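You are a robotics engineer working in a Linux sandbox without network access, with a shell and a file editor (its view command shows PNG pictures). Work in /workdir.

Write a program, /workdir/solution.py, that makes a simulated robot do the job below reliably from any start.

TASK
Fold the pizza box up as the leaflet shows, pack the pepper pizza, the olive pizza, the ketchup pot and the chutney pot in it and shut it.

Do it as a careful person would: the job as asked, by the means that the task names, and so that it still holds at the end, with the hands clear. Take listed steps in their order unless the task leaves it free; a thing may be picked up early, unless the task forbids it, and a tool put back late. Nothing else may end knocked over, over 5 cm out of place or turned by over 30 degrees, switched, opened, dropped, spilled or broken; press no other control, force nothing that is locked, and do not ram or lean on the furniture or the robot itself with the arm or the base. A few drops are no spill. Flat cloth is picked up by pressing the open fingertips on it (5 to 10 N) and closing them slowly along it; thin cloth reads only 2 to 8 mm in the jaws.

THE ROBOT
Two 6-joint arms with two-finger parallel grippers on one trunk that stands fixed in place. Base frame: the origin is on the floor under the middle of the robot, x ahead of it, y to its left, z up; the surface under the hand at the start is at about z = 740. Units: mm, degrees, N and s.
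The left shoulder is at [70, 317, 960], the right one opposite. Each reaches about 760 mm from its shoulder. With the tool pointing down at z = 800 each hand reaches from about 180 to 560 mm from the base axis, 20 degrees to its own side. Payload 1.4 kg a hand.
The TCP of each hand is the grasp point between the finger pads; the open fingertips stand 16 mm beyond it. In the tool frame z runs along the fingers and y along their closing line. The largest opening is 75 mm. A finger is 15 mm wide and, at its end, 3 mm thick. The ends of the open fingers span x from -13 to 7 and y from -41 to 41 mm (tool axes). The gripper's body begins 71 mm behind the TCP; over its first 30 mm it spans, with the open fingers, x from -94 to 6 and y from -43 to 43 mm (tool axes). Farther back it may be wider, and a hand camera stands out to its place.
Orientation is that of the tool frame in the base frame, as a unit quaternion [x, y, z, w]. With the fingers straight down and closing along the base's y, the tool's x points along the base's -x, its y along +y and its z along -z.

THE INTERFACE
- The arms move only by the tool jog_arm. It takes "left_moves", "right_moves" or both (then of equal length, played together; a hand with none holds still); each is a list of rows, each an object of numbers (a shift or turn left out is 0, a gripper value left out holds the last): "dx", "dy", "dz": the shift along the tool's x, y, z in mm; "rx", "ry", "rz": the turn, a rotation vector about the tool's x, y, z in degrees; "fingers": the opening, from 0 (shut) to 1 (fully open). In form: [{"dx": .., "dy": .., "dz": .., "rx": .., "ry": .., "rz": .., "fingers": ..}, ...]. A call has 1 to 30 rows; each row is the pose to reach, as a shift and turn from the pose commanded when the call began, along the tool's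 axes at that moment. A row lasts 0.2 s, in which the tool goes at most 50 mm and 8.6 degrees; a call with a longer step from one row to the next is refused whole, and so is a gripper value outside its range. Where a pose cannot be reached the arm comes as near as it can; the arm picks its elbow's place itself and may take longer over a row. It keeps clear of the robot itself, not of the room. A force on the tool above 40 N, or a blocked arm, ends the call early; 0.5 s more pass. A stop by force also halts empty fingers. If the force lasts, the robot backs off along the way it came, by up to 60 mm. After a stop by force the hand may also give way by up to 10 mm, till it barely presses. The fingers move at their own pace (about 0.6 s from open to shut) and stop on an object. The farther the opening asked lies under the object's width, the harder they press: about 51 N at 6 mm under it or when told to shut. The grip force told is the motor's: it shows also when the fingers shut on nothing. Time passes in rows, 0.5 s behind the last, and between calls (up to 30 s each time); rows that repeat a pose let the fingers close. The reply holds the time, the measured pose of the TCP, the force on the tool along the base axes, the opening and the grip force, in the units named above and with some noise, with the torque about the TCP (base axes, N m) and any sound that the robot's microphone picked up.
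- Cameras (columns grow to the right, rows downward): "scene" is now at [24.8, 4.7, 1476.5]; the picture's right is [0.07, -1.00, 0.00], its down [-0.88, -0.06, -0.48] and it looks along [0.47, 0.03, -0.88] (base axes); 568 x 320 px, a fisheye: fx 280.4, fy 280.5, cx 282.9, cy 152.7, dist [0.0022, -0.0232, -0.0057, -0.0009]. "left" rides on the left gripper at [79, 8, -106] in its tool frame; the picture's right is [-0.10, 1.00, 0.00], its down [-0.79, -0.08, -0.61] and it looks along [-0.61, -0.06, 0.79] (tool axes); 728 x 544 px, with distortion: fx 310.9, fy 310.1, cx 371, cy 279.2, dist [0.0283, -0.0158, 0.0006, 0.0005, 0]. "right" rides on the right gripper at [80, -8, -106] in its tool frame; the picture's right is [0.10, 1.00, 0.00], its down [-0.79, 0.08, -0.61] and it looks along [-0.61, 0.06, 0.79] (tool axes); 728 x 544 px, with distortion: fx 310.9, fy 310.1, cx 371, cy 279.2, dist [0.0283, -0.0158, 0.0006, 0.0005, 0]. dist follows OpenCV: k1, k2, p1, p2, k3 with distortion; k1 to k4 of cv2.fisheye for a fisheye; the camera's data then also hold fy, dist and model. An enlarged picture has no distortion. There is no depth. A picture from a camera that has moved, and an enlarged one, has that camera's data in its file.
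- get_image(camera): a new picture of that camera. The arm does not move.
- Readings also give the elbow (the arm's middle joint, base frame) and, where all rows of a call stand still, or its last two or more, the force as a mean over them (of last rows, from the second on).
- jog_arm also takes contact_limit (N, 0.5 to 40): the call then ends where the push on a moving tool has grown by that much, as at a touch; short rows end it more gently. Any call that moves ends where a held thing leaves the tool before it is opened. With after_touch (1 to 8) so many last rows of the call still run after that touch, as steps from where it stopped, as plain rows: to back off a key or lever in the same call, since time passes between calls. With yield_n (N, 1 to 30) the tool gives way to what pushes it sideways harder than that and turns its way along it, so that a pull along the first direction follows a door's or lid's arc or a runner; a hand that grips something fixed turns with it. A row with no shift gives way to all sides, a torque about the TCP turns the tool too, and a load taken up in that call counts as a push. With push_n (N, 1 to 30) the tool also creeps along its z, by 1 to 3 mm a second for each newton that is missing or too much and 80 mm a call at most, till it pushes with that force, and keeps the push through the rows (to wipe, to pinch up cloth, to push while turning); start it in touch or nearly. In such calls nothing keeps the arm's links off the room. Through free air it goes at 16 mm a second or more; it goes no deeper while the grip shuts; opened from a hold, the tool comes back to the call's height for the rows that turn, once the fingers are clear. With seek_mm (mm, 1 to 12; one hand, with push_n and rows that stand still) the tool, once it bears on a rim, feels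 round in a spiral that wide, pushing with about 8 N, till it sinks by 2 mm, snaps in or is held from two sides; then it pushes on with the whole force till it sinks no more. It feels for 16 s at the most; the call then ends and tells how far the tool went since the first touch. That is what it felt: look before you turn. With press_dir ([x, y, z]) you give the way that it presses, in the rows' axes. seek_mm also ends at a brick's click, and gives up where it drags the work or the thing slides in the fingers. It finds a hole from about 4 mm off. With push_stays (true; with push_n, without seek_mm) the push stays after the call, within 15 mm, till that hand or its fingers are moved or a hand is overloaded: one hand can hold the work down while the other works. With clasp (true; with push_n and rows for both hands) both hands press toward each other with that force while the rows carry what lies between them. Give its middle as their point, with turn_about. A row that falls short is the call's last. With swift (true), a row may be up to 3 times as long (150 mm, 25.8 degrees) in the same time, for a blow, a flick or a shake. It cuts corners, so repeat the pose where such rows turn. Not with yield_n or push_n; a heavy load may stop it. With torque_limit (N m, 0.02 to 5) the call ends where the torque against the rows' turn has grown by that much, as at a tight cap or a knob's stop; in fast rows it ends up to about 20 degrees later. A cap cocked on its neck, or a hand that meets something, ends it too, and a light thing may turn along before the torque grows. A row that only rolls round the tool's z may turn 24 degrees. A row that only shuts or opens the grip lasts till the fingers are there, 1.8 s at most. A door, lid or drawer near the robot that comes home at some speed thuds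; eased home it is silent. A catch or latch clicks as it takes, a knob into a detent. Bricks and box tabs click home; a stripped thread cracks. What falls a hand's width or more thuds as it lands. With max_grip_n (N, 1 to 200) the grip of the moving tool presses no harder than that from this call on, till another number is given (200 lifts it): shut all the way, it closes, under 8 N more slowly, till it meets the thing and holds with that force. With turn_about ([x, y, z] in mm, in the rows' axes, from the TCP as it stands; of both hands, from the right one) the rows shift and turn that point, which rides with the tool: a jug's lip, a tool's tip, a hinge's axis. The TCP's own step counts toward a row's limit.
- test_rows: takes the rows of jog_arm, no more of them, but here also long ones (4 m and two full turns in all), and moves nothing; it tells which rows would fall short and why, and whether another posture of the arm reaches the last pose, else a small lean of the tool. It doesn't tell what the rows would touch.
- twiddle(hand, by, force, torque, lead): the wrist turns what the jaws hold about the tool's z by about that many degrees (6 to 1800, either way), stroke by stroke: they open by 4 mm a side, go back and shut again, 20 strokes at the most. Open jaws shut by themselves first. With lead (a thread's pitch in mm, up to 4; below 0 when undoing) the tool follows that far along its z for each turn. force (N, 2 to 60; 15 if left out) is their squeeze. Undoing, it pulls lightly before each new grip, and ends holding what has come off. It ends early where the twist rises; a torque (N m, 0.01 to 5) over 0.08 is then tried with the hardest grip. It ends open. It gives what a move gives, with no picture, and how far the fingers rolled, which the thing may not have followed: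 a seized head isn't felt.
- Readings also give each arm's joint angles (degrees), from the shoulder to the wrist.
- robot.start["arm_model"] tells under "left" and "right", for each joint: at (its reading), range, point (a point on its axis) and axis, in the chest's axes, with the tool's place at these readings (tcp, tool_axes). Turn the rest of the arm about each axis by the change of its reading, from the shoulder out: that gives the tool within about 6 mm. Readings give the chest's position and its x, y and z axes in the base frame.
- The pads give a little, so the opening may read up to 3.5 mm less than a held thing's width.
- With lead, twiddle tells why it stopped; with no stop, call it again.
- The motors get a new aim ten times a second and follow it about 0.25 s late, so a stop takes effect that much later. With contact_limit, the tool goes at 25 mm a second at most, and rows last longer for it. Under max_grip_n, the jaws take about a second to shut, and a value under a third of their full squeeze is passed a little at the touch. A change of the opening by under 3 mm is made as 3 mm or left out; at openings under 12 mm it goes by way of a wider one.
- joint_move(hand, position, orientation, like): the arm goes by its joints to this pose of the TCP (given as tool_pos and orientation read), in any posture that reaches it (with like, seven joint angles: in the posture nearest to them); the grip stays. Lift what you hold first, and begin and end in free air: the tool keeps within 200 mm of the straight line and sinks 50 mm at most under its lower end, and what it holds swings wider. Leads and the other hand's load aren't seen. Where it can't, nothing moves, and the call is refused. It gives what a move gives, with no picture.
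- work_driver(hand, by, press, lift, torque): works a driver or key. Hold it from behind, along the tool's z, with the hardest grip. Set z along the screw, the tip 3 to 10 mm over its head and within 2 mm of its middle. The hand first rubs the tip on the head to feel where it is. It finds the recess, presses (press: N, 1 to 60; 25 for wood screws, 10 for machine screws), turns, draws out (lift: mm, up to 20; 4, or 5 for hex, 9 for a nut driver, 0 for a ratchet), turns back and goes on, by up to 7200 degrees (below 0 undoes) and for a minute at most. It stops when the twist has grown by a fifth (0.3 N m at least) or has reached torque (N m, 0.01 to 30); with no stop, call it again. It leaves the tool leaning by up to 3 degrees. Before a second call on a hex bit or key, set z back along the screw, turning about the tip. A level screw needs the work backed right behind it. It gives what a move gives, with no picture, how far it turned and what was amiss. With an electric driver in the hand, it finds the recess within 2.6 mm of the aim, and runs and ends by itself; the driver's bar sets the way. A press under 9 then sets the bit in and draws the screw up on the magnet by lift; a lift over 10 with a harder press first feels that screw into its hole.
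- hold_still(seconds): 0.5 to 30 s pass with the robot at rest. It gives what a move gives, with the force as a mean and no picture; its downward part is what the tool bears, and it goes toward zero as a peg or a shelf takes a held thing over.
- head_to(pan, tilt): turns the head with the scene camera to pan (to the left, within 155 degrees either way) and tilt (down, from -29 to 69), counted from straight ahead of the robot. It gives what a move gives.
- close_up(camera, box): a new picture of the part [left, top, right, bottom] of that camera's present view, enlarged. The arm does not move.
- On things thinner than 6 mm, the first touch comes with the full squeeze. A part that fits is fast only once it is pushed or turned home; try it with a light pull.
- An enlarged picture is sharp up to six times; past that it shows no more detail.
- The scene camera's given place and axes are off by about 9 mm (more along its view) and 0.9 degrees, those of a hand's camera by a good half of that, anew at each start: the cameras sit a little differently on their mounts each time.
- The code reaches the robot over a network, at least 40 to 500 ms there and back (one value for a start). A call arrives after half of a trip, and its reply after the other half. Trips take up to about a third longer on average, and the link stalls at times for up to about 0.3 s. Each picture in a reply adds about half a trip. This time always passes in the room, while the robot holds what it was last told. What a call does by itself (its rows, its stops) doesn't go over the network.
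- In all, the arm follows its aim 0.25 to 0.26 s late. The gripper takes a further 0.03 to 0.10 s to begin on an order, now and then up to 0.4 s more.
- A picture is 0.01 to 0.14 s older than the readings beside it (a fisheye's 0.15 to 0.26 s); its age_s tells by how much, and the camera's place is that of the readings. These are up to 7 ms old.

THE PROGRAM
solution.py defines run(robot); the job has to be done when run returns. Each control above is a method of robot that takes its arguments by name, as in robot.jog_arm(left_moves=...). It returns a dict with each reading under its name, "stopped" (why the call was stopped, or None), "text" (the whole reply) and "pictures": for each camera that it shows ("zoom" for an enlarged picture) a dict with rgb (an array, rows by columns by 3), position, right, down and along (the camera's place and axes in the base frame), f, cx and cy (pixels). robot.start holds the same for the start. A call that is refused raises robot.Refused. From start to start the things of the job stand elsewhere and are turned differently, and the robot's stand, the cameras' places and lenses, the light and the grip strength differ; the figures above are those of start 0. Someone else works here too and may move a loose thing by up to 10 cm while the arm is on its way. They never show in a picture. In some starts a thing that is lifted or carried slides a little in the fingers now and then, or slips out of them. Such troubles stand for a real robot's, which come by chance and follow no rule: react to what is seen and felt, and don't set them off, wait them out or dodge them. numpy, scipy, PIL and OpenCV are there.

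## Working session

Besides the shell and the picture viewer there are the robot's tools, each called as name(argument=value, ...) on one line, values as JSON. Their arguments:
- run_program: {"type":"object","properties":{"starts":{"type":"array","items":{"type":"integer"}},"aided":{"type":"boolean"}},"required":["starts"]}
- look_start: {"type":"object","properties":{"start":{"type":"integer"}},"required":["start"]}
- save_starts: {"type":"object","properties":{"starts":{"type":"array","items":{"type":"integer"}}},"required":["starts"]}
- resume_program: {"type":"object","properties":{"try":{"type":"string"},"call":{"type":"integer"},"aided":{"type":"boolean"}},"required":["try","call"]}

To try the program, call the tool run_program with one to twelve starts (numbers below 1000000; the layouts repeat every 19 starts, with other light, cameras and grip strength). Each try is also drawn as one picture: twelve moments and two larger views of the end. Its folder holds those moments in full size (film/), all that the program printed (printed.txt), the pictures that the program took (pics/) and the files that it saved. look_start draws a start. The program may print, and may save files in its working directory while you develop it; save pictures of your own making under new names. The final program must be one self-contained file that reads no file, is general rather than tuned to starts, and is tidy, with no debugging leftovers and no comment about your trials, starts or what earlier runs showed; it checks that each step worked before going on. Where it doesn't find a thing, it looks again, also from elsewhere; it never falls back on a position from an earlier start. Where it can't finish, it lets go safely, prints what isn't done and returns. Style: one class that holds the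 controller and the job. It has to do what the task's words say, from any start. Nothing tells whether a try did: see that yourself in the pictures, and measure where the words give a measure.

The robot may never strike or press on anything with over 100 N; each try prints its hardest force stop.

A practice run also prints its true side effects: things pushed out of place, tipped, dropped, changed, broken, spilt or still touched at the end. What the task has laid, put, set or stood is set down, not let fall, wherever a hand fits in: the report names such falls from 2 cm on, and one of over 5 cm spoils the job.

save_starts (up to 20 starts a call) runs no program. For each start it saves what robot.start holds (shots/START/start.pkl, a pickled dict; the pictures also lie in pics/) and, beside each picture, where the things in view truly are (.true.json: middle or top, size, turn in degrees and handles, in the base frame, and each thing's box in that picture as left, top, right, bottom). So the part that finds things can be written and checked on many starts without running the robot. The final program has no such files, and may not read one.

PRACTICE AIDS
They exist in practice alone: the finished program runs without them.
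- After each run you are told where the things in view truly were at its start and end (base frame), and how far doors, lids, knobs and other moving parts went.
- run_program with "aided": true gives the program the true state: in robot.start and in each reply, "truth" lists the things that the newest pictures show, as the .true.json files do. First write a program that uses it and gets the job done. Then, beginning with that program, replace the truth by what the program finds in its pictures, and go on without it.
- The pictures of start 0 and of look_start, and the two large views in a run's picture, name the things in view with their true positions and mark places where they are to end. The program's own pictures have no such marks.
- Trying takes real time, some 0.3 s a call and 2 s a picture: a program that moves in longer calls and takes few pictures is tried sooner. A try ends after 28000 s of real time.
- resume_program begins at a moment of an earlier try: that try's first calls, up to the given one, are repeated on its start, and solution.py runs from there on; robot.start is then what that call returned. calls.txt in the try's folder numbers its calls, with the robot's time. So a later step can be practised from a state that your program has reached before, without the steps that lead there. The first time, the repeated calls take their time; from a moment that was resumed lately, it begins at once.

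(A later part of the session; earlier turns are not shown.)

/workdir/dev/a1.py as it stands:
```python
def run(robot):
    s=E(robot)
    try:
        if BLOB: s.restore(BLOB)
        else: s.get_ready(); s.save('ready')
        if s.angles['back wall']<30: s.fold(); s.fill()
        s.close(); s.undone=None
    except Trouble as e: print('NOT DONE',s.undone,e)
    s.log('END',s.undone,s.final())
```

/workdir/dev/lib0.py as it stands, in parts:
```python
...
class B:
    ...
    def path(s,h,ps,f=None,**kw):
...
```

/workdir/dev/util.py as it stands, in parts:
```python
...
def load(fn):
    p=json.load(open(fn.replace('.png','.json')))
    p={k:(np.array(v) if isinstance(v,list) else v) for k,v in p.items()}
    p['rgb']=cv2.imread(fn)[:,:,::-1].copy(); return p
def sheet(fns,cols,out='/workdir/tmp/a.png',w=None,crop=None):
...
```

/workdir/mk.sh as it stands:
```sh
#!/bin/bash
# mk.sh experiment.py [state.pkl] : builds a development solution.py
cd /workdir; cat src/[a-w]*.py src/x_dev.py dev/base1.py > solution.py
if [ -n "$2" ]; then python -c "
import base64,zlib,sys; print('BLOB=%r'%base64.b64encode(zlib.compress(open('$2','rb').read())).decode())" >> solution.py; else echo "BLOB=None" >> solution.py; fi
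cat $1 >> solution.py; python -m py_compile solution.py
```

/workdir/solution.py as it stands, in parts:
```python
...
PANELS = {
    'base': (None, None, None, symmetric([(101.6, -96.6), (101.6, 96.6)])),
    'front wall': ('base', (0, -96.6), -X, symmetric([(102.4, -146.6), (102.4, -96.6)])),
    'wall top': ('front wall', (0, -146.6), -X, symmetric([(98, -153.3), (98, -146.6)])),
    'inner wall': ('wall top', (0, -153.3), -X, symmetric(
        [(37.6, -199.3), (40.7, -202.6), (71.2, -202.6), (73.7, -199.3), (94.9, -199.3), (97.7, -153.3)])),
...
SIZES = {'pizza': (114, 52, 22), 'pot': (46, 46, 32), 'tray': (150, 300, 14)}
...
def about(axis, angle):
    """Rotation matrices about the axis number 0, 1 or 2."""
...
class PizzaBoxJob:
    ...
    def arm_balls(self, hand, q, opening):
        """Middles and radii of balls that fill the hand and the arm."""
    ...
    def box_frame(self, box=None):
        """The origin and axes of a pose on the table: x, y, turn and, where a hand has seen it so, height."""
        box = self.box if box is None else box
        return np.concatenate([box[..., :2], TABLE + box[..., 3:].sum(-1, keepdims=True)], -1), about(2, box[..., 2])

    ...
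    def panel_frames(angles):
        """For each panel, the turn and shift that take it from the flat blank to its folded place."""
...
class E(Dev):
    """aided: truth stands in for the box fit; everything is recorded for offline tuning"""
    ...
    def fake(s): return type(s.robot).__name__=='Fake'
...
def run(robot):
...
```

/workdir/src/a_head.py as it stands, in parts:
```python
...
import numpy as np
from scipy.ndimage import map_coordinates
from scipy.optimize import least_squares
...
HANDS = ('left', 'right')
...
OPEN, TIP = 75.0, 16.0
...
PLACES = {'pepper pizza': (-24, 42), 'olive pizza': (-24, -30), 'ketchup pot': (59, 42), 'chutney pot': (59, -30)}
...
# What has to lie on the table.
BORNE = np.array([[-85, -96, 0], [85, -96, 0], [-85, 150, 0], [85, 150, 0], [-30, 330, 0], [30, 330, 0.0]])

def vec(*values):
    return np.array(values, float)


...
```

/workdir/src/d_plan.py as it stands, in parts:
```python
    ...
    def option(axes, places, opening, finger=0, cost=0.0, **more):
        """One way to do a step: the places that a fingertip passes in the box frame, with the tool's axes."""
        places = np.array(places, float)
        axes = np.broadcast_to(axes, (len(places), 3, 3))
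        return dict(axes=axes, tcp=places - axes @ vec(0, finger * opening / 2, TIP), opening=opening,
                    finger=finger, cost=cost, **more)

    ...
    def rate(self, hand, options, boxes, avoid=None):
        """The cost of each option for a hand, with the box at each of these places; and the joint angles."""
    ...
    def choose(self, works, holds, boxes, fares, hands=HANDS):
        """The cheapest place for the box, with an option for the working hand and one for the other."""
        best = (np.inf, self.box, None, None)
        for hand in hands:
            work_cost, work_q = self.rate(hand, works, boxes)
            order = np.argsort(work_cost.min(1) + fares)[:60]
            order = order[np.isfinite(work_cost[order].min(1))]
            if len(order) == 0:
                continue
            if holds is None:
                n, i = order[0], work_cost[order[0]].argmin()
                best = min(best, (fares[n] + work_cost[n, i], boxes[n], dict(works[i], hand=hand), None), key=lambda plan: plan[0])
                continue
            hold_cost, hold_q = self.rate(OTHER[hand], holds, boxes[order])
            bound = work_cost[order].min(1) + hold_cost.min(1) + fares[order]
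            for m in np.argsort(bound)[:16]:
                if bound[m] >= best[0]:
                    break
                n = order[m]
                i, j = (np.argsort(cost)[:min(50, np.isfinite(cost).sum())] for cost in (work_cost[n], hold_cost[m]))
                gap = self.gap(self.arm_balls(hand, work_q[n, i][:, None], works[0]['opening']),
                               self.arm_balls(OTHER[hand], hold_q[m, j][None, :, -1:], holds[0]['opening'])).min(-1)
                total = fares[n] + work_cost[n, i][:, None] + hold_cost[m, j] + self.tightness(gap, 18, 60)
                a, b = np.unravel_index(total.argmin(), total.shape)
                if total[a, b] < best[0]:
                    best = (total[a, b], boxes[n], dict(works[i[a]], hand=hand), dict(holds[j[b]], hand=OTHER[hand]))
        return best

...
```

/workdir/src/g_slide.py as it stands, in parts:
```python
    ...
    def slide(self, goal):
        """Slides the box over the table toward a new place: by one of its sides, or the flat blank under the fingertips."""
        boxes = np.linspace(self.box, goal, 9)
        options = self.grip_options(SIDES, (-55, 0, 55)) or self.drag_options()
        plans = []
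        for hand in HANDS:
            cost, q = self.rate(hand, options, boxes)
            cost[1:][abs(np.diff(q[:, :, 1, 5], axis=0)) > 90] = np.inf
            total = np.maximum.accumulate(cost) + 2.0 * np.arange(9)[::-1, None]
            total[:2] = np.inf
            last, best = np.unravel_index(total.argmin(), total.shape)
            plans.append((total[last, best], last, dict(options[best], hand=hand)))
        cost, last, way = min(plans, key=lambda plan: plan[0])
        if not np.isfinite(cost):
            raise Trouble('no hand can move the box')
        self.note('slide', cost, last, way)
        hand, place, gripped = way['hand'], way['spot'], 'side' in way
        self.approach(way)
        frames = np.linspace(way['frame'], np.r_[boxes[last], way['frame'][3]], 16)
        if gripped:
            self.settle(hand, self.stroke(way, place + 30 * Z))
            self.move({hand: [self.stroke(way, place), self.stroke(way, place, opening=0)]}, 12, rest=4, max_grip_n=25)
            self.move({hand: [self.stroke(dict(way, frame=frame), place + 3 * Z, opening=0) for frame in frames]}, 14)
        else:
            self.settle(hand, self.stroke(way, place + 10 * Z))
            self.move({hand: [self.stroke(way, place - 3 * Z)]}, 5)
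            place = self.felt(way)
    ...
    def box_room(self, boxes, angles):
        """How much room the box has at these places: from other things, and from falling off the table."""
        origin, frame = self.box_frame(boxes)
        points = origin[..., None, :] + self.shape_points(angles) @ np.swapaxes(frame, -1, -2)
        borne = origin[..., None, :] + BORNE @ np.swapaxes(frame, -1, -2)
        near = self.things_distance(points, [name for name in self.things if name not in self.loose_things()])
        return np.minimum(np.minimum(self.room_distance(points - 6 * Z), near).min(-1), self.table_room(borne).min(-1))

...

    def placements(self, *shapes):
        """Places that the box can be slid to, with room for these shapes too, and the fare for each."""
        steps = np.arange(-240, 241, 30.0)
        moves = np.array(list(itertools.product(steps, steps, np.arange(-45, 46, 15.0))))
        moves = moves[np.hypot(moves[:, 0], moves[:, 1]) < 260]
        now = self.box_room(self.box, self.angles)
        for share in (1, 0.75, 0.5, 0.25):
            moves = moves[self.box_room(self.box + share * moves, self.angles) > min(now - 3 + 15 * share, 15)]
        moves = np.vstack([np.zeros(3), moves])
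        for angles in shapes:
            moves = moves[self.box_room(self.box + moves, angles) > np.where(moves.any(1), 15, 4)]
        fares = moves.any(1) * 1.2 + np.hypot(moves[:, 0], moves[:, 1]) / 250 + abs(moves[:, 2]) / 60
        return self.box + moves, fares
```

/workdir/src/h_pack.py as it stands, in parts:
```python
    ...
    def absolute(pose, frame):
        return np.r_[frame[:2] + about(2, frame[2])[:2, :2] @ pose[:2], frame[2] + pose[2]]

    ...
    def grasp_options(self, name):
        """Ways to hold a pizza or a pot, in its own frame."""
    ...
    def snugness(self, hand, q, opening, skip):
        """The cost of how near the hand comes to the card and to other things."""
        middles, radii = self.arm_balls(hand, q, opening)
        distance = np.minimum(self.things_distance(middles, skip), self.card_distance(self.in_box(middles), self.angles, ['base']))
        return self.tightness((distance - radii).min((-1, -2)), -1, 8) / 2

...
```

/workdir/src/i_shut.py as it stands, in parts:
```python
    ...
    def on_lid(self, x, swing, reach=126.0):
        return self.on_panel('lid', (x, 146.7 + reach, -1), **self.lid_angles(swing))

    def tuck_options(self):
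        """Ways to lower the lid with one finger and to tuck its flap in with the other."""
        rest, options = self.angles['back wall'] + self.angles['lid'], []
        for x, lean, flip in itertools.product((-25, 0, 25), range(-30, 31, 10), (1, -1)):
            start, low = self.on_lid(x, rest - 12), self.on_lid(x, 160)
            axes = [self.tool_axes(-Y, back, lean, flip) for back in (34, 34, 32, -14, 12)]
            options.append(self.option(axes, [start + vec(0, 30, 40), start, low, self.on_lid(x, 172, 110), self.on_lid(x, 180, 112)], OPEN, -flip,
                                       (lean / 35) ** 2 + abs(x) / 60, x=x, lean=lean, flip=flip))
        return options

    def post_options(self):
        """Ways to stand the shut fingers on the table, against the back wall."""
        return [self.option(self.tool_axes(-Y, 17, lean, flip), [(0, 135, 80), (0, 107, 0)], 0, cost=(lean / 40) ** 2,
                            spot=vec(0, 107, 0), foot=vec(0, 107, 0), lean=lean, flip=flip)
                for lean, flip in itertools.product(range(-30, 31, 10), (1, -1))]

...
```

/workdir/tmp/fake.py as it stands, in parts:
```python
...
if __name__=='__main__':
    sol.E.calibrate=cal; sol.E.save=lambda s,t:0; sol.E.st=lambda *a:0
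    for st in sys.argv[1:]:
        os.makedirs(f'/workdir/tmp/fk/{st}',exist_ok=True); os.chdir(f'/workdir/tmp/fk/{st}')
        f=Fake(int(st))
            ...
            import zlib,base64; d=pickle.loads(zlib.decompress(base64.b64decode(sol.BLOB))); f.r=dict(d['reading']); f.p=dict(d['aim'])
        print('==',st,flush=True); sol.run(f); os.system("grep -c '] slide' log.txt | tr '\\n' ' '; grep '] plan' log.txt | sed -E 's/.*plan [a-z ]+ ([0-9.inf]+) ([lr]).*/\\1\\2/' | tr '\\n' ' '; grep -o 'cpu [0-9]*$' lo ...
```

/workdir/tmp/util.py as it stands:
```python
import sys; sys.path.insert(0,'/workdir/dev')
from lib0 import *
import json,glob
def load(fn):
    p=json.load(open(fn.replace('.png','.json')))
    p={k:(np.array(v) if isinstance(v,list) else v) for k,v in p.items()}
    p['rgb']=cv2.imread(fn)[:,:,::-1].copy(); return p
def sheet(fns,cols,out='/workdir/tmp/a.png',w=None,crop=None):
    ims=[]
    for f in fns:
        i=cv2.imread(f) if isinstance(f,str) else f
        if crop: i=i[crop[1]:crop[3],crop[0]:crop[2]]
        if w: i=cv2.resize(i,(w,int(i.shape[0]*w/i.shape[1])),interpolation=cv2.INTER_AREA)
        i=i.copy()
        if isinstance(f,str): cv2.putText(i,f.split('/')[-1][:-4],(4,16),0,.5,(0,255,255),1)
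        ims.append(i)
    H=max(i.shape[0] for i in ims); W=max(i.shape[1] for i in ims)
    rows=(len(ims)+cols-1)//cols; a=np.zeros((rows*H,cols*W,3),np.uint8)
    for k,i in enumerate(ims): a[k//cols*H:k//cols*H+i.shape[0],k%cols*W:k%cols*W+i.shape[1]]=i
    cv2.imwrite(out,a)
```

```bash
cd /workdir/tmp; for n in 0 3 4 11; do echo == $n; grep -E '\] (plan|place|slide|packing|tray)' fk/$n/log.txt | cut -c1-230 | tail -12; done; cat sv.py | head -40
```

```text
== 0
[285 459s] slide turn in the left back ear 0.0 8 r{'spot': [101.6, -55.0, 30.9], 'side': 'right'} box [ 370. -147.  181.] cpu 19
[296 479s] plan turn in the left back ear 1.34 r{'flip': 1, 'lean': 0, 'most': 145, 'askew': 0} l{'spot': [55.0, 0.0, 3.0]} box [ 400. -147.  196.] cpu 19
[321 526s] plan turn in the right back ear 0.59 r{'flip': -1, 'lean': -24, 'most': 145, 'askew': 0} l{'spot': [-55.0, -55.0, 3.0]} box [ 400. -147.  196.] cpu 20
[346 567s] plan fold the flap 0.0 r{'lean': 0, 'flip': 1}  box [ 400. -147.  196.] cpu 20
[383 618s] plan fold the left wing 0.05 r{'lean': 0, 'flip': 1}  box [ 400. -147.  196.] cpu 21
[437 697s] plan fold the right wing 0.22 r{'lean': 15, 'flip': -1}  box [ 400. -147.  196.] cpu 21
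[491 779s] packing pack the pepper pizza inf 4.67 [340.  63. 181.] [445.  531.  141.3] box [ 400. -147.  196.] cpu 23
[491 779s] slide pack the pepper pizza 0.28 8 l{'spot': [-101.6, -55.0, 30.9], 'side': 'left'} box [ 400. -147.  196.] cpu 23
[503 800s] packing pack the pepper pizza inf 2.34 [340.  63. 181.] [445.  531.  141.3] box [340.  63. 181.] cpu 25
[504 800s] packing pack the pepper pizza inf 2.34 [340.  63. 181.] [445.  531.  141.3] box [340.  63. 181.] cpu 27
[505 800s] packing pack the pepper pizza inf 2.34 [340.  63. 181.] [445.  531.  141.3] box [340.  63. 181.] cpu 29
[506 800s] packing pack the pepper pizza inf 2.34 [340.  63. 181.] [445.  531.  141.3] box [340.  63. 181.] cpu 31
== 3
[196 312s] slide lock the front wall 0.0 8 l{'spot': [103.4, -55.0, 30.8], 'side': 'right'} box [327. -98. 120.] cpu 80
[207 331s] plan lock the front wall 0.85 l{'x': -20, 'lean': -30, 'flip': -1} r{'spot': [0.0, 70.0, 3.0]} box [387. -68. 120.] cpu 80
[240 399s] plan turn in the left back ear 1.4 r{'flip': 1, 'lean': 0, 'most': 100, 'askew': 0} l{'spot': [55.0, -55.0, 3.0]} box [387. -68. 120.] cpu 81
[265 442s] place turn in the left back ear 2.12 2.12 [387. -68. 120.] box [387. -68. 120.] cpu 84
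[265 442s] plan turn in the left back ear 2.12 r{'flip': -1, 'lean': -12, 'most': 145, 'askew': 24} l{'spot': [55.0, 0.0, 3.0]} box [387. -68. 120.] cpu 84
[290 488s] place turn in the right back ear inf 2.21 [447. -38. 120.] box [387. -68. 120.] cpu 85
[290 488s] slide turn in the right back ear 0.0 8 l{'spot': [101.6, -55.0, 30.9], 'side': 'right'} box [387. -68. 120.] cpu 85
[301 507s] plan turn in the right back ear 0.74 l{'flip': -1, 'lean': -24, 'most': 145, 'askew': 0} r{'spot': [-55.0, 0.0, 3.0]} box [447. -38. 120.] cpu 85
[327 556s] place fold the flap inf inf [447. -38. 120.] box [447. -38. 120.] cpu 86
[328 556s] place fold the flap inf inf [447. -38. 120.] box [447. -38. 120.] cpu 86
[329 556s] place fold the flap inf inf [447. -38. 120.] box [447. -38. 120.] cpu 87
[330 556s] place fold the flap inf inf [447. -38. 120.] box [447. -38. 120.] cpu 87
== 4
[6 7s] plan fold the left side 0.0 r{'lean': 0, 'flip': 1}  box [ 283. -137.  130.] cpu 88
[44 58s] place fold the right side 1.93 1.43 [ 313. -137.  130.] box [ 283. -137.  130.] cpu 89
[44 58s] slide fold the right side 0.0 8 r{'spot': [-103.4, -55.0, 30.8], 'side': 'left'} box [ 283. -137.  130.] cpu 89
[54 76s] plan fold the right side 0.11 r{'lean': 15, 'flip': -1}  box [ 313. -137.  130.] cpu 89
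[92 132s] place turn in the left front ear 1.9 1.9 [ 313. -137.  130.] box [ 313. -137.  130.] cpu 89
[92 132s] plan turn in the left front ear 1.9 r{'flip': -1, 'lean': -12, 'most': 80, 'askew': 0} l{'spot': [55.0, 0.0, 3.0]} box [ 313. -137.  130.] cpu 89
[117 183s] place turn in the left front ear inf inf [ 313. -137.  130.] box [ 313. -137.  130.] cpu 90
[118 183s] place turn in the left front ear inf inf [ 313. -137.  130.] box [ 313. -137.  130.] cpu 90
[119 183s] place turn in the left front ear inf inf [ 313. -137.  130.] box [ 313. -137.  130.] cpu 91
== 11
[274 452s] plan turn in the left back ear 0.92 r{'flip': -1, 'lean': -24, 'most': 145, 'askew': 24} l{'spot': [55.0, 0.0, 3.0]} box [413. -47. 106.] cpu 108
[299 498s] place turn in the right back ear 4.48 2.9 [443. -17. 121.] box [413. -47. 106.] cpu 109
[299 498s] slide turn in the right back ear 0.0 8 l{'spot': [101.6, -55.0, 30.9], 'side': 'right'} box [413. -47. 106.] cpu 109
[310 518s] plan turn in the right back ear 1.28 l{'flip': -1, 'lean': -24, 'most': 145, 'askew': 0} r{'spot': [-55.0, 0.0, 3.0]} box [443. -17. 121.] cpu 109
[336 565s] place fold the flap inf 3.62 [383.  13. 151.] box [443. -17. 121.] cpu 110
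[336 565s] slide fold the flap 0.0 8 l{'spot': [101.6, -55.0, 30.9], 'side': 'right'} box [443. -17. 121.] cpu 110
[347 583s] plan fold the flap 1.66 r{'lean': 15, 'flip': 1}  box [383.  13. 151.] cpu 110
[384 631s] plan fold the left wing 0.0 r{'lean': 0, 'flip': 1}  box [383.  13. 151.] cpu 110
[438 705s] place fold the right wing inf inf [383.  13. 151.] box [383.  13. 151.] cpu 111
[439 705s] place fold the right wing inf inf [383.  13. 151.] box [383.  13. 151.] cpu 111
[440 705s] place fold the right wing inf inf [383.  13. 151.] box [383.  13. 151.] cpu 111
[441 705s] place fold the right wing inf inf [383.  13. 151.] box [383.  13. 151.] cpu 112
from util import *
import pickle,sys,os,time
os.chdir('/workdir/tmp/fk'); sys.path.insert(0,'/workdir'); import solution as S
class R:
    def __init__(s,d):
        st=int(d.split('start')[1])%19; s.start=pickle.load(open(f'/workdir/shots/{st}/start.pkl','rb')); s.d=d
        for h in S.HANDS:
            p,a,_=S.PizzaBoxJob.chain(h,S.PARKED); s.start[h+'_tool_pos']=p; s.start[h+'_orientation']=S.Rotation.from_matrix(a).as_quat()
    def get_image(s,camera): return {'pictures':{'scene':load(s.d+'/pics/006_scene.png')}}
    def close_up(s,**k): return {'pictures':{'zoom':load(s.d+'/pics/014_zoom.png')}}
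ff=S.PizzaBoxJob.fit_flat
def f2(s,v,sp):
    r=ff(s,v,sp); print("agree",r[2],r[0],end=" "); return r

ims=[]
for st in (map(int,sys.argv[1:]) if sys.argv[1:] else range(12)):
    d=f'/workdir/runs/064_start{st}'; j=S.PizzaBoxJob(R(d)); T=pickle.load(open(d+'/out.pkl','rb'))['T']; t=time.time(); f=j.find_blank(); j.adjust({'scene':[f]},{}); e0=j.box-np.r_[T['pizza box']['centre'][:2],T['pizza box']['yaw']%360]; j.box=j.box-e0; o,a=j.box_frame(); j.mounts['scene']=np.r_[o+a@f[1]-f[0]['given'][0],S.turn_vector(a@f[2]@f[0]['given'][1].T)]; j.survey(); z=j.view_of('scene',load(d+'/pics/015_zoom.png')); it={n:j.find_thing(z,n,j.things['tray'],170) for n in S.PLACES}
    def tp(n): return np.r_[T[n]['centre'][:2],T[n]['yaw']] if n in T else np.full(3,np.nan)
    def df(a,b,m=360): e=a-b; e[2]=(e[2]+m/2)%m-m/2; return e
    L=j.obstacles['leaflet']
    print(st,'%.1fs'%(time.time()-t),np.round(np.array(j.scores)*100),'box',e0,'leaf',df(np.r_[L[0][:2],L[1]],tp('box leaflet')),'tray',df(j.things['tray'],tp('serving tray'),180),'table',np.round(j.table[0]),np.round(j.table[1]),len(j.obstacles))
    print('      ',*[f'{n[:4]} {df(p,tp(n),180)[:2+n.endswith("a")]} {sc:.2f}' for n,(p,sc) in it.items()])
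    v=j.placed(j.overview); im=cv2.resize(v['rgb'][...,::-1],None,fx=1,fy=1).copy()
    def line(P,c):
        P=np.array(P); P=np.vstack([np.linspace(a,b,12) for a,b in zip(P,np.roll(P,-1,0))]); cv2.polylines(im,[np.int32(j.project(v,P)[0]*8)],True,c,1,cv2.LINE_AA,3)
    def rect(pose,h,z=0): o,a=j.box_frame(pose); return o+np.c_[np.array(h)*[[1,1],[-1,1],[-1,-1],[1,-1]],[z]*4]@a.T
    line(rect(*j.table),(0,0,255)); line(rect(j.things['tray'],(75,150),14),(0,255,255))
    for p in S.PANELS.values(): line(j.in_room(np.c_[p[3],[3]*len(p[3])]),(255,0,0))
    for n,(o,yaw,lo,hi,lean) in j.obstacles.items():
        line(o+np.array([[lo[0],lo[1],0],[hi[0],lo[1],0],[hi[0],hi[1],hi[2]*(lean>0)],[lo[0],hi[1],hi[2]*(lean>0)]])@S.about(2,yaw).T,(255,0,255))
    ims.append(im)
sheet(ims,3)
```

```bash
cd /workdir/tmp; cat > dbg.py <<'E'
import sys,pickle,numpy as np,cv2,os,io
sys.path.insert(0,'/workdir'); import solution as S
from util import sheet
from solution import *
class Rb:
    Refused=Exception
    def __init__(s,r): s.start=r
def loadstate(p,cls=None):
    d=pickle.load(open(p,'rb')); j=(cls or S.PizzaBoxJob)(Rb(d['reading'])); j.__dict__.update(d); j.note=j.log=lambda *a:print(*a); return j
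def top(j,boxes=(),arms=(),k=.32):
    im=np.full((int(1150*k),int(1700*k),3),255,np.uint8)
    def px(P): P=np.asarray(P); return np.int32(np.stack([(850-P[...,1])*k,(1000-P[...,0])*k],-1))
    def line(P,c): cv2.polylines(im,[px(P)],True,c,1,cv2.LINE_AA)
    def rect(pose,h): o,a=j.box_frame(np.array(pose,float)); return o+np.c_[np.array(h)*[[1,1],[-1,1],[-1,-1],[1,-1]],[0]*4]@a.T
    line(rect(*j.table),(0,100,200)); line(rect((23,0,0),(144,395)),(0,0,0))
    for n,p in j.things.items(): line(rect(p,np.array(SIZES[n.split()[-1]][:2])/2),(0,150,0))
    for n,(o,yaw,lo,hi,lean) in j.obstacles.items(): line(o+np.array([[lo[0],lo[1],0],[hi[0],lo[1],0],[hi[0],hi[1],0],[lo[0],hi[1],0]])@about(2,yaw).T,(255,0,255))
    for b,c in zip([j.box,*boxes],[(255,0,0),(0,0,255),(0,150,150)]*9):
        o,a=j.box_frame(np.array(b,float))
        for n,(ax,sh) in j.panel_frames(j.angles).items(): ol=np.array(PANELS[n][3]); line(o+(sh+np.c_[ol,[0]*len(ol)]@ax.T)@a.T,c)
    for h,q,w in arms:
        for m,r in zip(*j.arm_balls(h,q,w)): cv2.circle(im,tuple(px(m).tolist()),int(r*k),(90,90,90),1)
    return im
E
python - <<'E'
s=open('/workdir/tmp/fake.py').read()
s=s.replace("sol.E.save=lambda s,t:0; ","sol.E.save=lambda s,t,f=sol.E.save:f(s,t.split('_',1)[-1]); ")
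s=s.replace("os.chdir(f'/workdir/tmp/fk/{st}')","os.chdir(f'/workdir/tmp/fk/{st}'); os.system('rm -f *.pkl')")
s=s.replace("sol.run(f);","sol.run(f);")
open('/workdir/tmp/fake.py','w').write(s)
E
(timeout 550 python fake.py 0 1 3 4 8 > f1.txt 2>&1 &) ; timeout 550 python fake.py 2 6 7 10 11 > f2.txt 2>&1; sleep 10; ls fk/4 fk/6
cat > t1.py <<'E'
from dbg import *
import glob
ims=[]
for n in (0,3,4,11,1,2,6,7,10):
    f=max(glob.glob(f'fk/{n}/state*.pkl'),key=os.path.getmtime); j=loadstate(f); im=top(j); cv2.putText(im,f[3:-4],(5,15),0,.5,(0,0,0)); ims.append(im)
sheet(ims,3)
E
python t1.py
```

```text
fk/4:
log.txt
state_fold_the_left_side.pkl
state_fold_the_right_side.pkl
state_ready.pkl
state_turn_in_the_left_front_ear.pkl

fk/6:
log.txt
state_fold_the_flap.pkl
state_fold_the_inner_wall.pkl
state_fold_the_left_side.pkl
state_fold_the_left_wing.pkl
state_fold_the_right_side.pkl
state_fold_the_right_wing.pkl
state_lock_the_front_wall.pkl
state_pack_the_chutney_pot.pkl
state_pack_the_ketchup_pot.pkl
state_pack_the_olive_pizza.pkl
state_pack_the_pepper_pizza.pkl
state_put_the_tray_back.pkl
state_raise_the_back_wall.pkl
state_ready.pkl
state_shut_the_lid.pkl
state_turn_in_the_left_back_ear.pkl
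state_turn_in_the_left_front_ear.pkl
state_turn_in_the_right_back_ear.pkl
state_turn_in_the_right_front_ear.pkl
```

View /workdir/tmp/a.png

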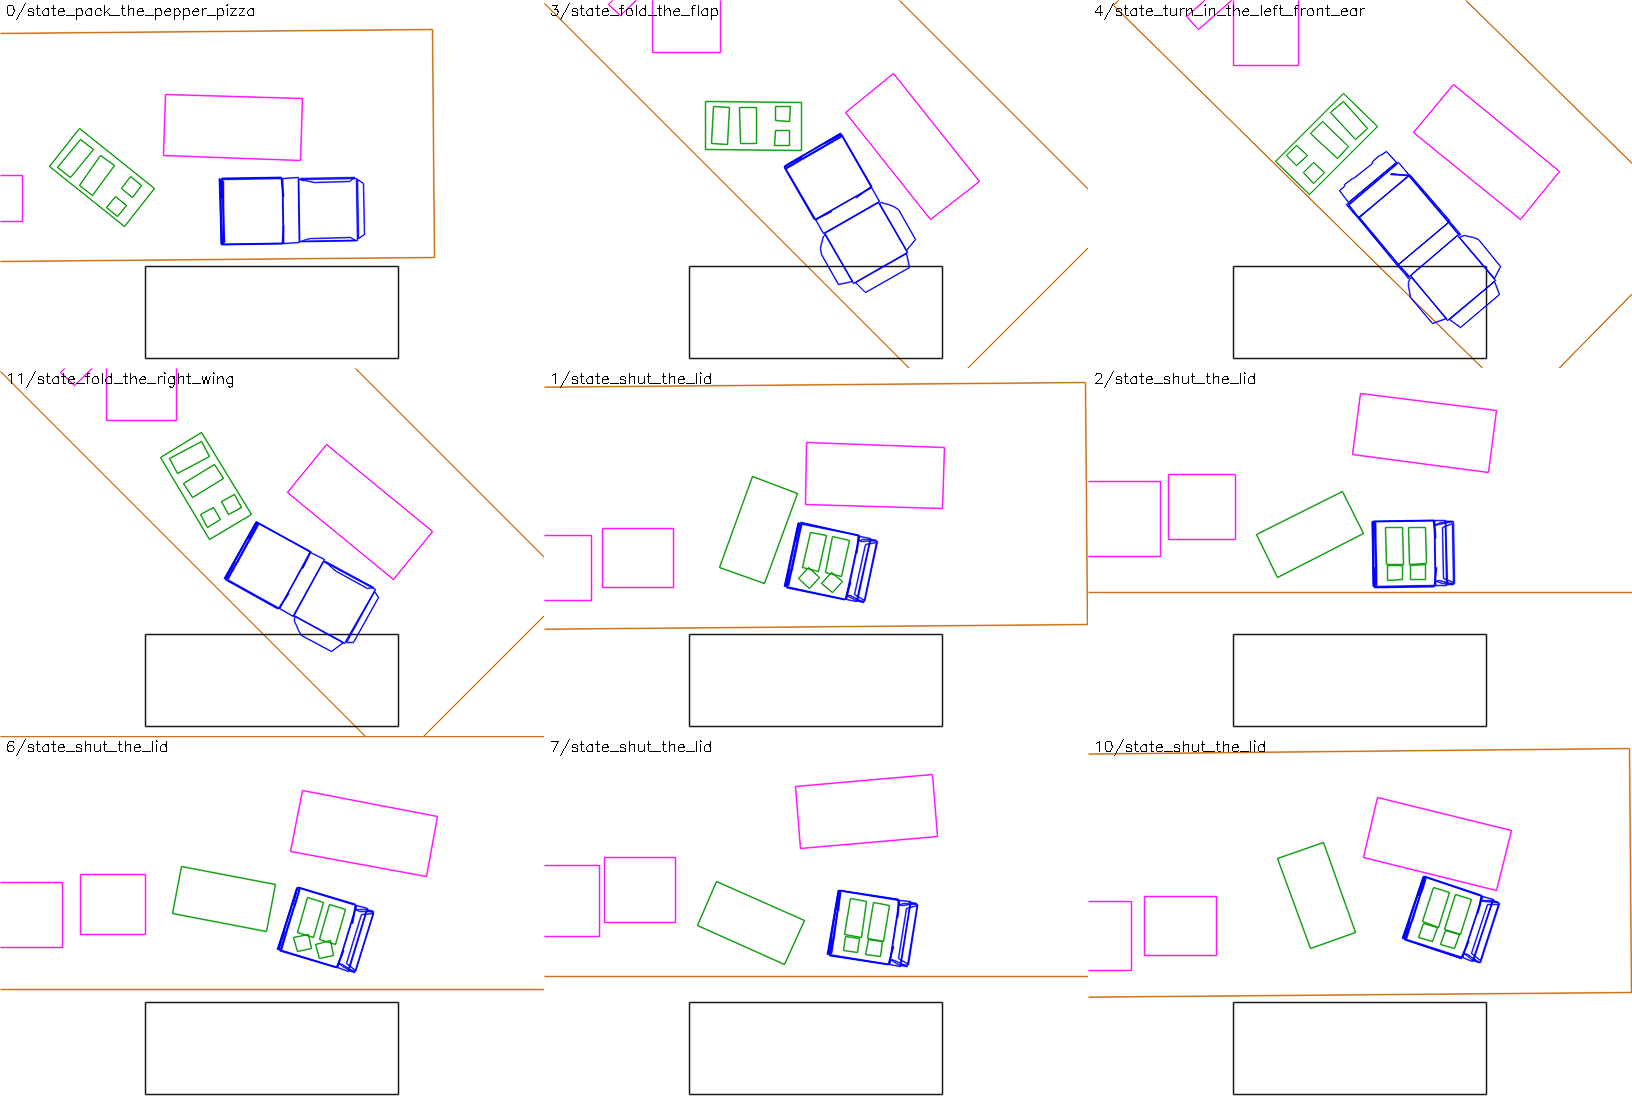

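```bash
cd /workdir; cp -r src src_ctx10; python - <<'E'
import re
def sub(f,a,b):
    s=open(f).read(); assert a in s,(f,a); open(f,'w').write(s.replace(a,b))
s=open('src/g_slide.py').read()
i=s.index('    def placements(')
s=s[:i]+'''    def slide_map(self):
        """A lattice of places round the box, the room that it has at each, and the fare for the cheapest slide there."""
        steps = np.stack(np.meshgrid(np.arange(-17, 18), np.arange(-17, 18), np.arange(-8, 9), indexing='ij'), -1)
        boxes = self.box + steps * [20, 20, 7.5]
        room = np.array([self.box_room(layer, self.angles) for layer in boxes])
        toll = np.where(room > min(room[17, 17, 8] - 2, 4), np.clip(15 - room, 0, 15) / 60, np.inf)
        strides = np.linalg.norm(steps[16:19, 16:19, 7:10] * [0.08, 0.08, 0.11], axis=-1)
        fares = np.where(steps.any(-1), np.inf, 0)
        for _ in range(45):
            fares = np.minimum(fares, grey_erosion(fares, structure=-strides, mode='nearest') + toll)
        return boxes, room, fares

    def slide_path(self, goal):
        """Nine places along the cheapest slide toward a goal."""
        boxes, _, fares = self.slide_map()
        index = np.array(np.unravel_index((np.linalg.norm(boxes - goal, axis=-1) + np.where(fares < np.inf, 0, 1e4)).argmin(), fares.shape))
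        path = [boxes[tuple(index)]]
        while fares[tuple(index)] > 0:
            around = np.clip(index + np.array(list(itertools.product((-1, 0, 1), repeat=3))), 0, np.subtract(fares.shape, 1))
            index = around[fares[tuple(around.T)].argmin()]
            path.insert(0, boxes[tuple(index)])
        path = np.array(path)
        for _ in range(3):
            path[1:-1] = (path[:-2] + 2 * path[1:-1] + path[2:]) / 4
        return self.resampled(path, 9)

    @staticmethod
    def resampled(path, count):
        return np.transpose([np.interp(np.linspace(0, len(path) - 1, count), np.arange(len(path)), column) for column in path.T])

    def placements(self, *shapes):
        """Places that the box can be slid to, with room for these shapes too, and the fare for each."""
        boxes, room, fares = (part[:, :, ::2] for part in self.slide_map())
        chequer = np.indices(fares.shape)[:2].sum(0) % 2 == 0
        keep = chequer & (fares < np.inf) & ((room > 10) | (fares == 0))
        boxes, fares = boxes[keep], fares[keep]
        for angles in shapes:
            keep = self.box_room(boxes, angles) > np.where(fares > 0, 15, 4)
            boxes, fares = boxes[keep], fares[keep]
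        return boxes, fares + 1.2 * (fares > 0)
'''
s=s.replace("boxes = np.linspace(self.box, goal, 9)","boxes = self.slide_path(goal)")
s=s.replace("frames = np.linspace(way['frame'], np.r_[boxes[last], way['frame'][3]], 16)",
 "frames = np.c_[self.resampled(boxes[:last + 1], 16), np.full(16, way['frame'][3])]\n        frames[:, :3] += np.linspace(self.box - boxes[0], np.zeros(3), 16)")
open('src/g_slide.py','w').write(s)
sub('src/a_head.py','import map_coordinates','import grey_erosion, map_coordinates')
sub('src/a_head.py',"[[-85, -96, 0], [85, -96, 0], [-85, 150, 0], [85, 150, 0], [-30, 330, 0], [30, 330, 0.0]]","[[-50, -50, 0], [50, -50, 0], [-50, 100, 0], [50, 100, 0], [0, 300, 0.0]]")
sub('src/d_plan.py',"self.arm_balls(hand, work_q[n, i][:, None], works[0]['opening'])","self.arm_balls(hand, work_q[n, i][:, None, works[0].get('alone', 0):], works[0]['opening'])")
sub('src/i_shut.py',"""for back in (34, 34, 32, -14, 12)]
            options.append(self.option(axes, [start + vec(0, 30, 40), start, low, self.on_lid(x, 172, 110), self.on_lid(x, 180, 112)], OPEN, -flip,
                                       (lean / 35) ** 2 + abs(x) / 60, x=x, lean=lean, flip=flip))""",
"""for back in (34, 34, 32, 0, -14, 12)]
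            options.append(self.option(axes, [start + vec(0, 30, 40), start, low, low, self.on_lid(x, 172, 110), self.on_lid(x, 180, 112)], OPEN, -flip,
                                       (lean / 35) ** 2 + abs(x) / 60, x=x, lean=lean, flip=flip, alone=3))""")
E
./mk.sh dev/a1.py; cd tmp; cat > t2.py <<'E'
from dbg import *
import time
j=loadstate('fk/0/state_pack_the_pepper_pizza.pkl'); name='pepper pizza'
options=j.grasp_options(name); poses=np.array([j.things[name]] + [j.absolute(vec(*PLACES[name], a), j.box) for a in (0,180)]); print(poses)
for h in HANDS:
    c,q=j.rate(h,options,poses,()); print(h,c, j.snugness(h,q[0],70,[name,'tray']), j.snugness(h,q[1:],60,[name]))
j=loadstate('fk/7/state_raise_the_back_wall.pkl'); print(j.box,j.angles)
t=time.time(); P=j.placements(); print(len(P[0]),time.time()-t)
for h in HANDS:
    print(h,j.choose(j.tuck_options(),None,j.box[None],np.zeros(1),[h])[:2],j.choose(j.tuck_options(),None,*P,[h])[:2],j.choose(j.tuck_options(),j.post_options(),*P,[h])[:2])
print(time.time()-t)
E
python t2.py
```

```text
[[505.   614.   -40.  ]
 [364.73  21.43 181.  ]
 [364.73  21.43 361.  ]]
left [[ inf  inf  inf  inf  inf  inf  inf  inf  inf  inf  inf  inf  inf 1.84]
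 [ inf  inf  inf  inf  inf  inf  inf 0.75 0.33 0.08 0.   0.08  inf  inf]
 [0.75 0.33 0.08 0.   0.08  inf  inf  inf  inf  inf  inf  inf  inf  inf]] [0.   0.   0.    inf  inf  inf  inf  inf  inf 0.01 0.   0.   0.   0.  ] [[0.01 0.   0.   0.   2.34  inf  inf 0.   0.   0.   0.01  inf  inf  inf]
 [0.   0.   0.   0.01  inf  inf  inf 0.01 0.   0.   0.   2.34  inf  inf]]
right [[ inf  inf  inf  inf  inf  inf  inf  inf  inf  inf  inf  inf  inf  inf]
 [ inf  inf  inf  inf  inf  inf  inf 0.75 0.33 0.08 0.   0.83  inf  inf]
 [0.75 0.33 0.08 0.   0.83  inf  inf  inf  inf  inf  inf  inf  inf  inf]] [0.99  inf  inf  inf  inf  inf  inf  inf  inf  inf  inf  inf  inf  inf] [[0.01 0.   0.   0.   2.34  inf  inf 0.   0.   0.   0.01  inf  inf  inf]
 [0.   0.   0.   0.01  inf  inf  inf 0.01 0.   0.   0.   2.34  inf  inf]]
[ 402. -150.  171.] {'front wall': 90, 'wall top': 84, 'inner wall': 96, 'back wall': 47, 'lid': 36, 'flap': 59.739999999999995, 'right side': 90, 'right front ear': 90, 'right back ear': 85.0, 'right wing': 105.12, 'left side': 90, 'left front ear': 90, 'left back ear': 85.0, 'left wing': 105.12}
799 0.6838626861572266
left (inf, array([ 402., -150.,  171.])) (inf, array([ 402., -150.,  171.])) (inf, array([ 402., -150.,  171.]))
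right (np.float64(0.08163265306122448), array([ 402., -150.,  171.])) (np.float64(0.08163265306122448), array([ 402., -150.,  171.])) (inf, array([ 402., -150.,  171.]))
1.992398977279663
```

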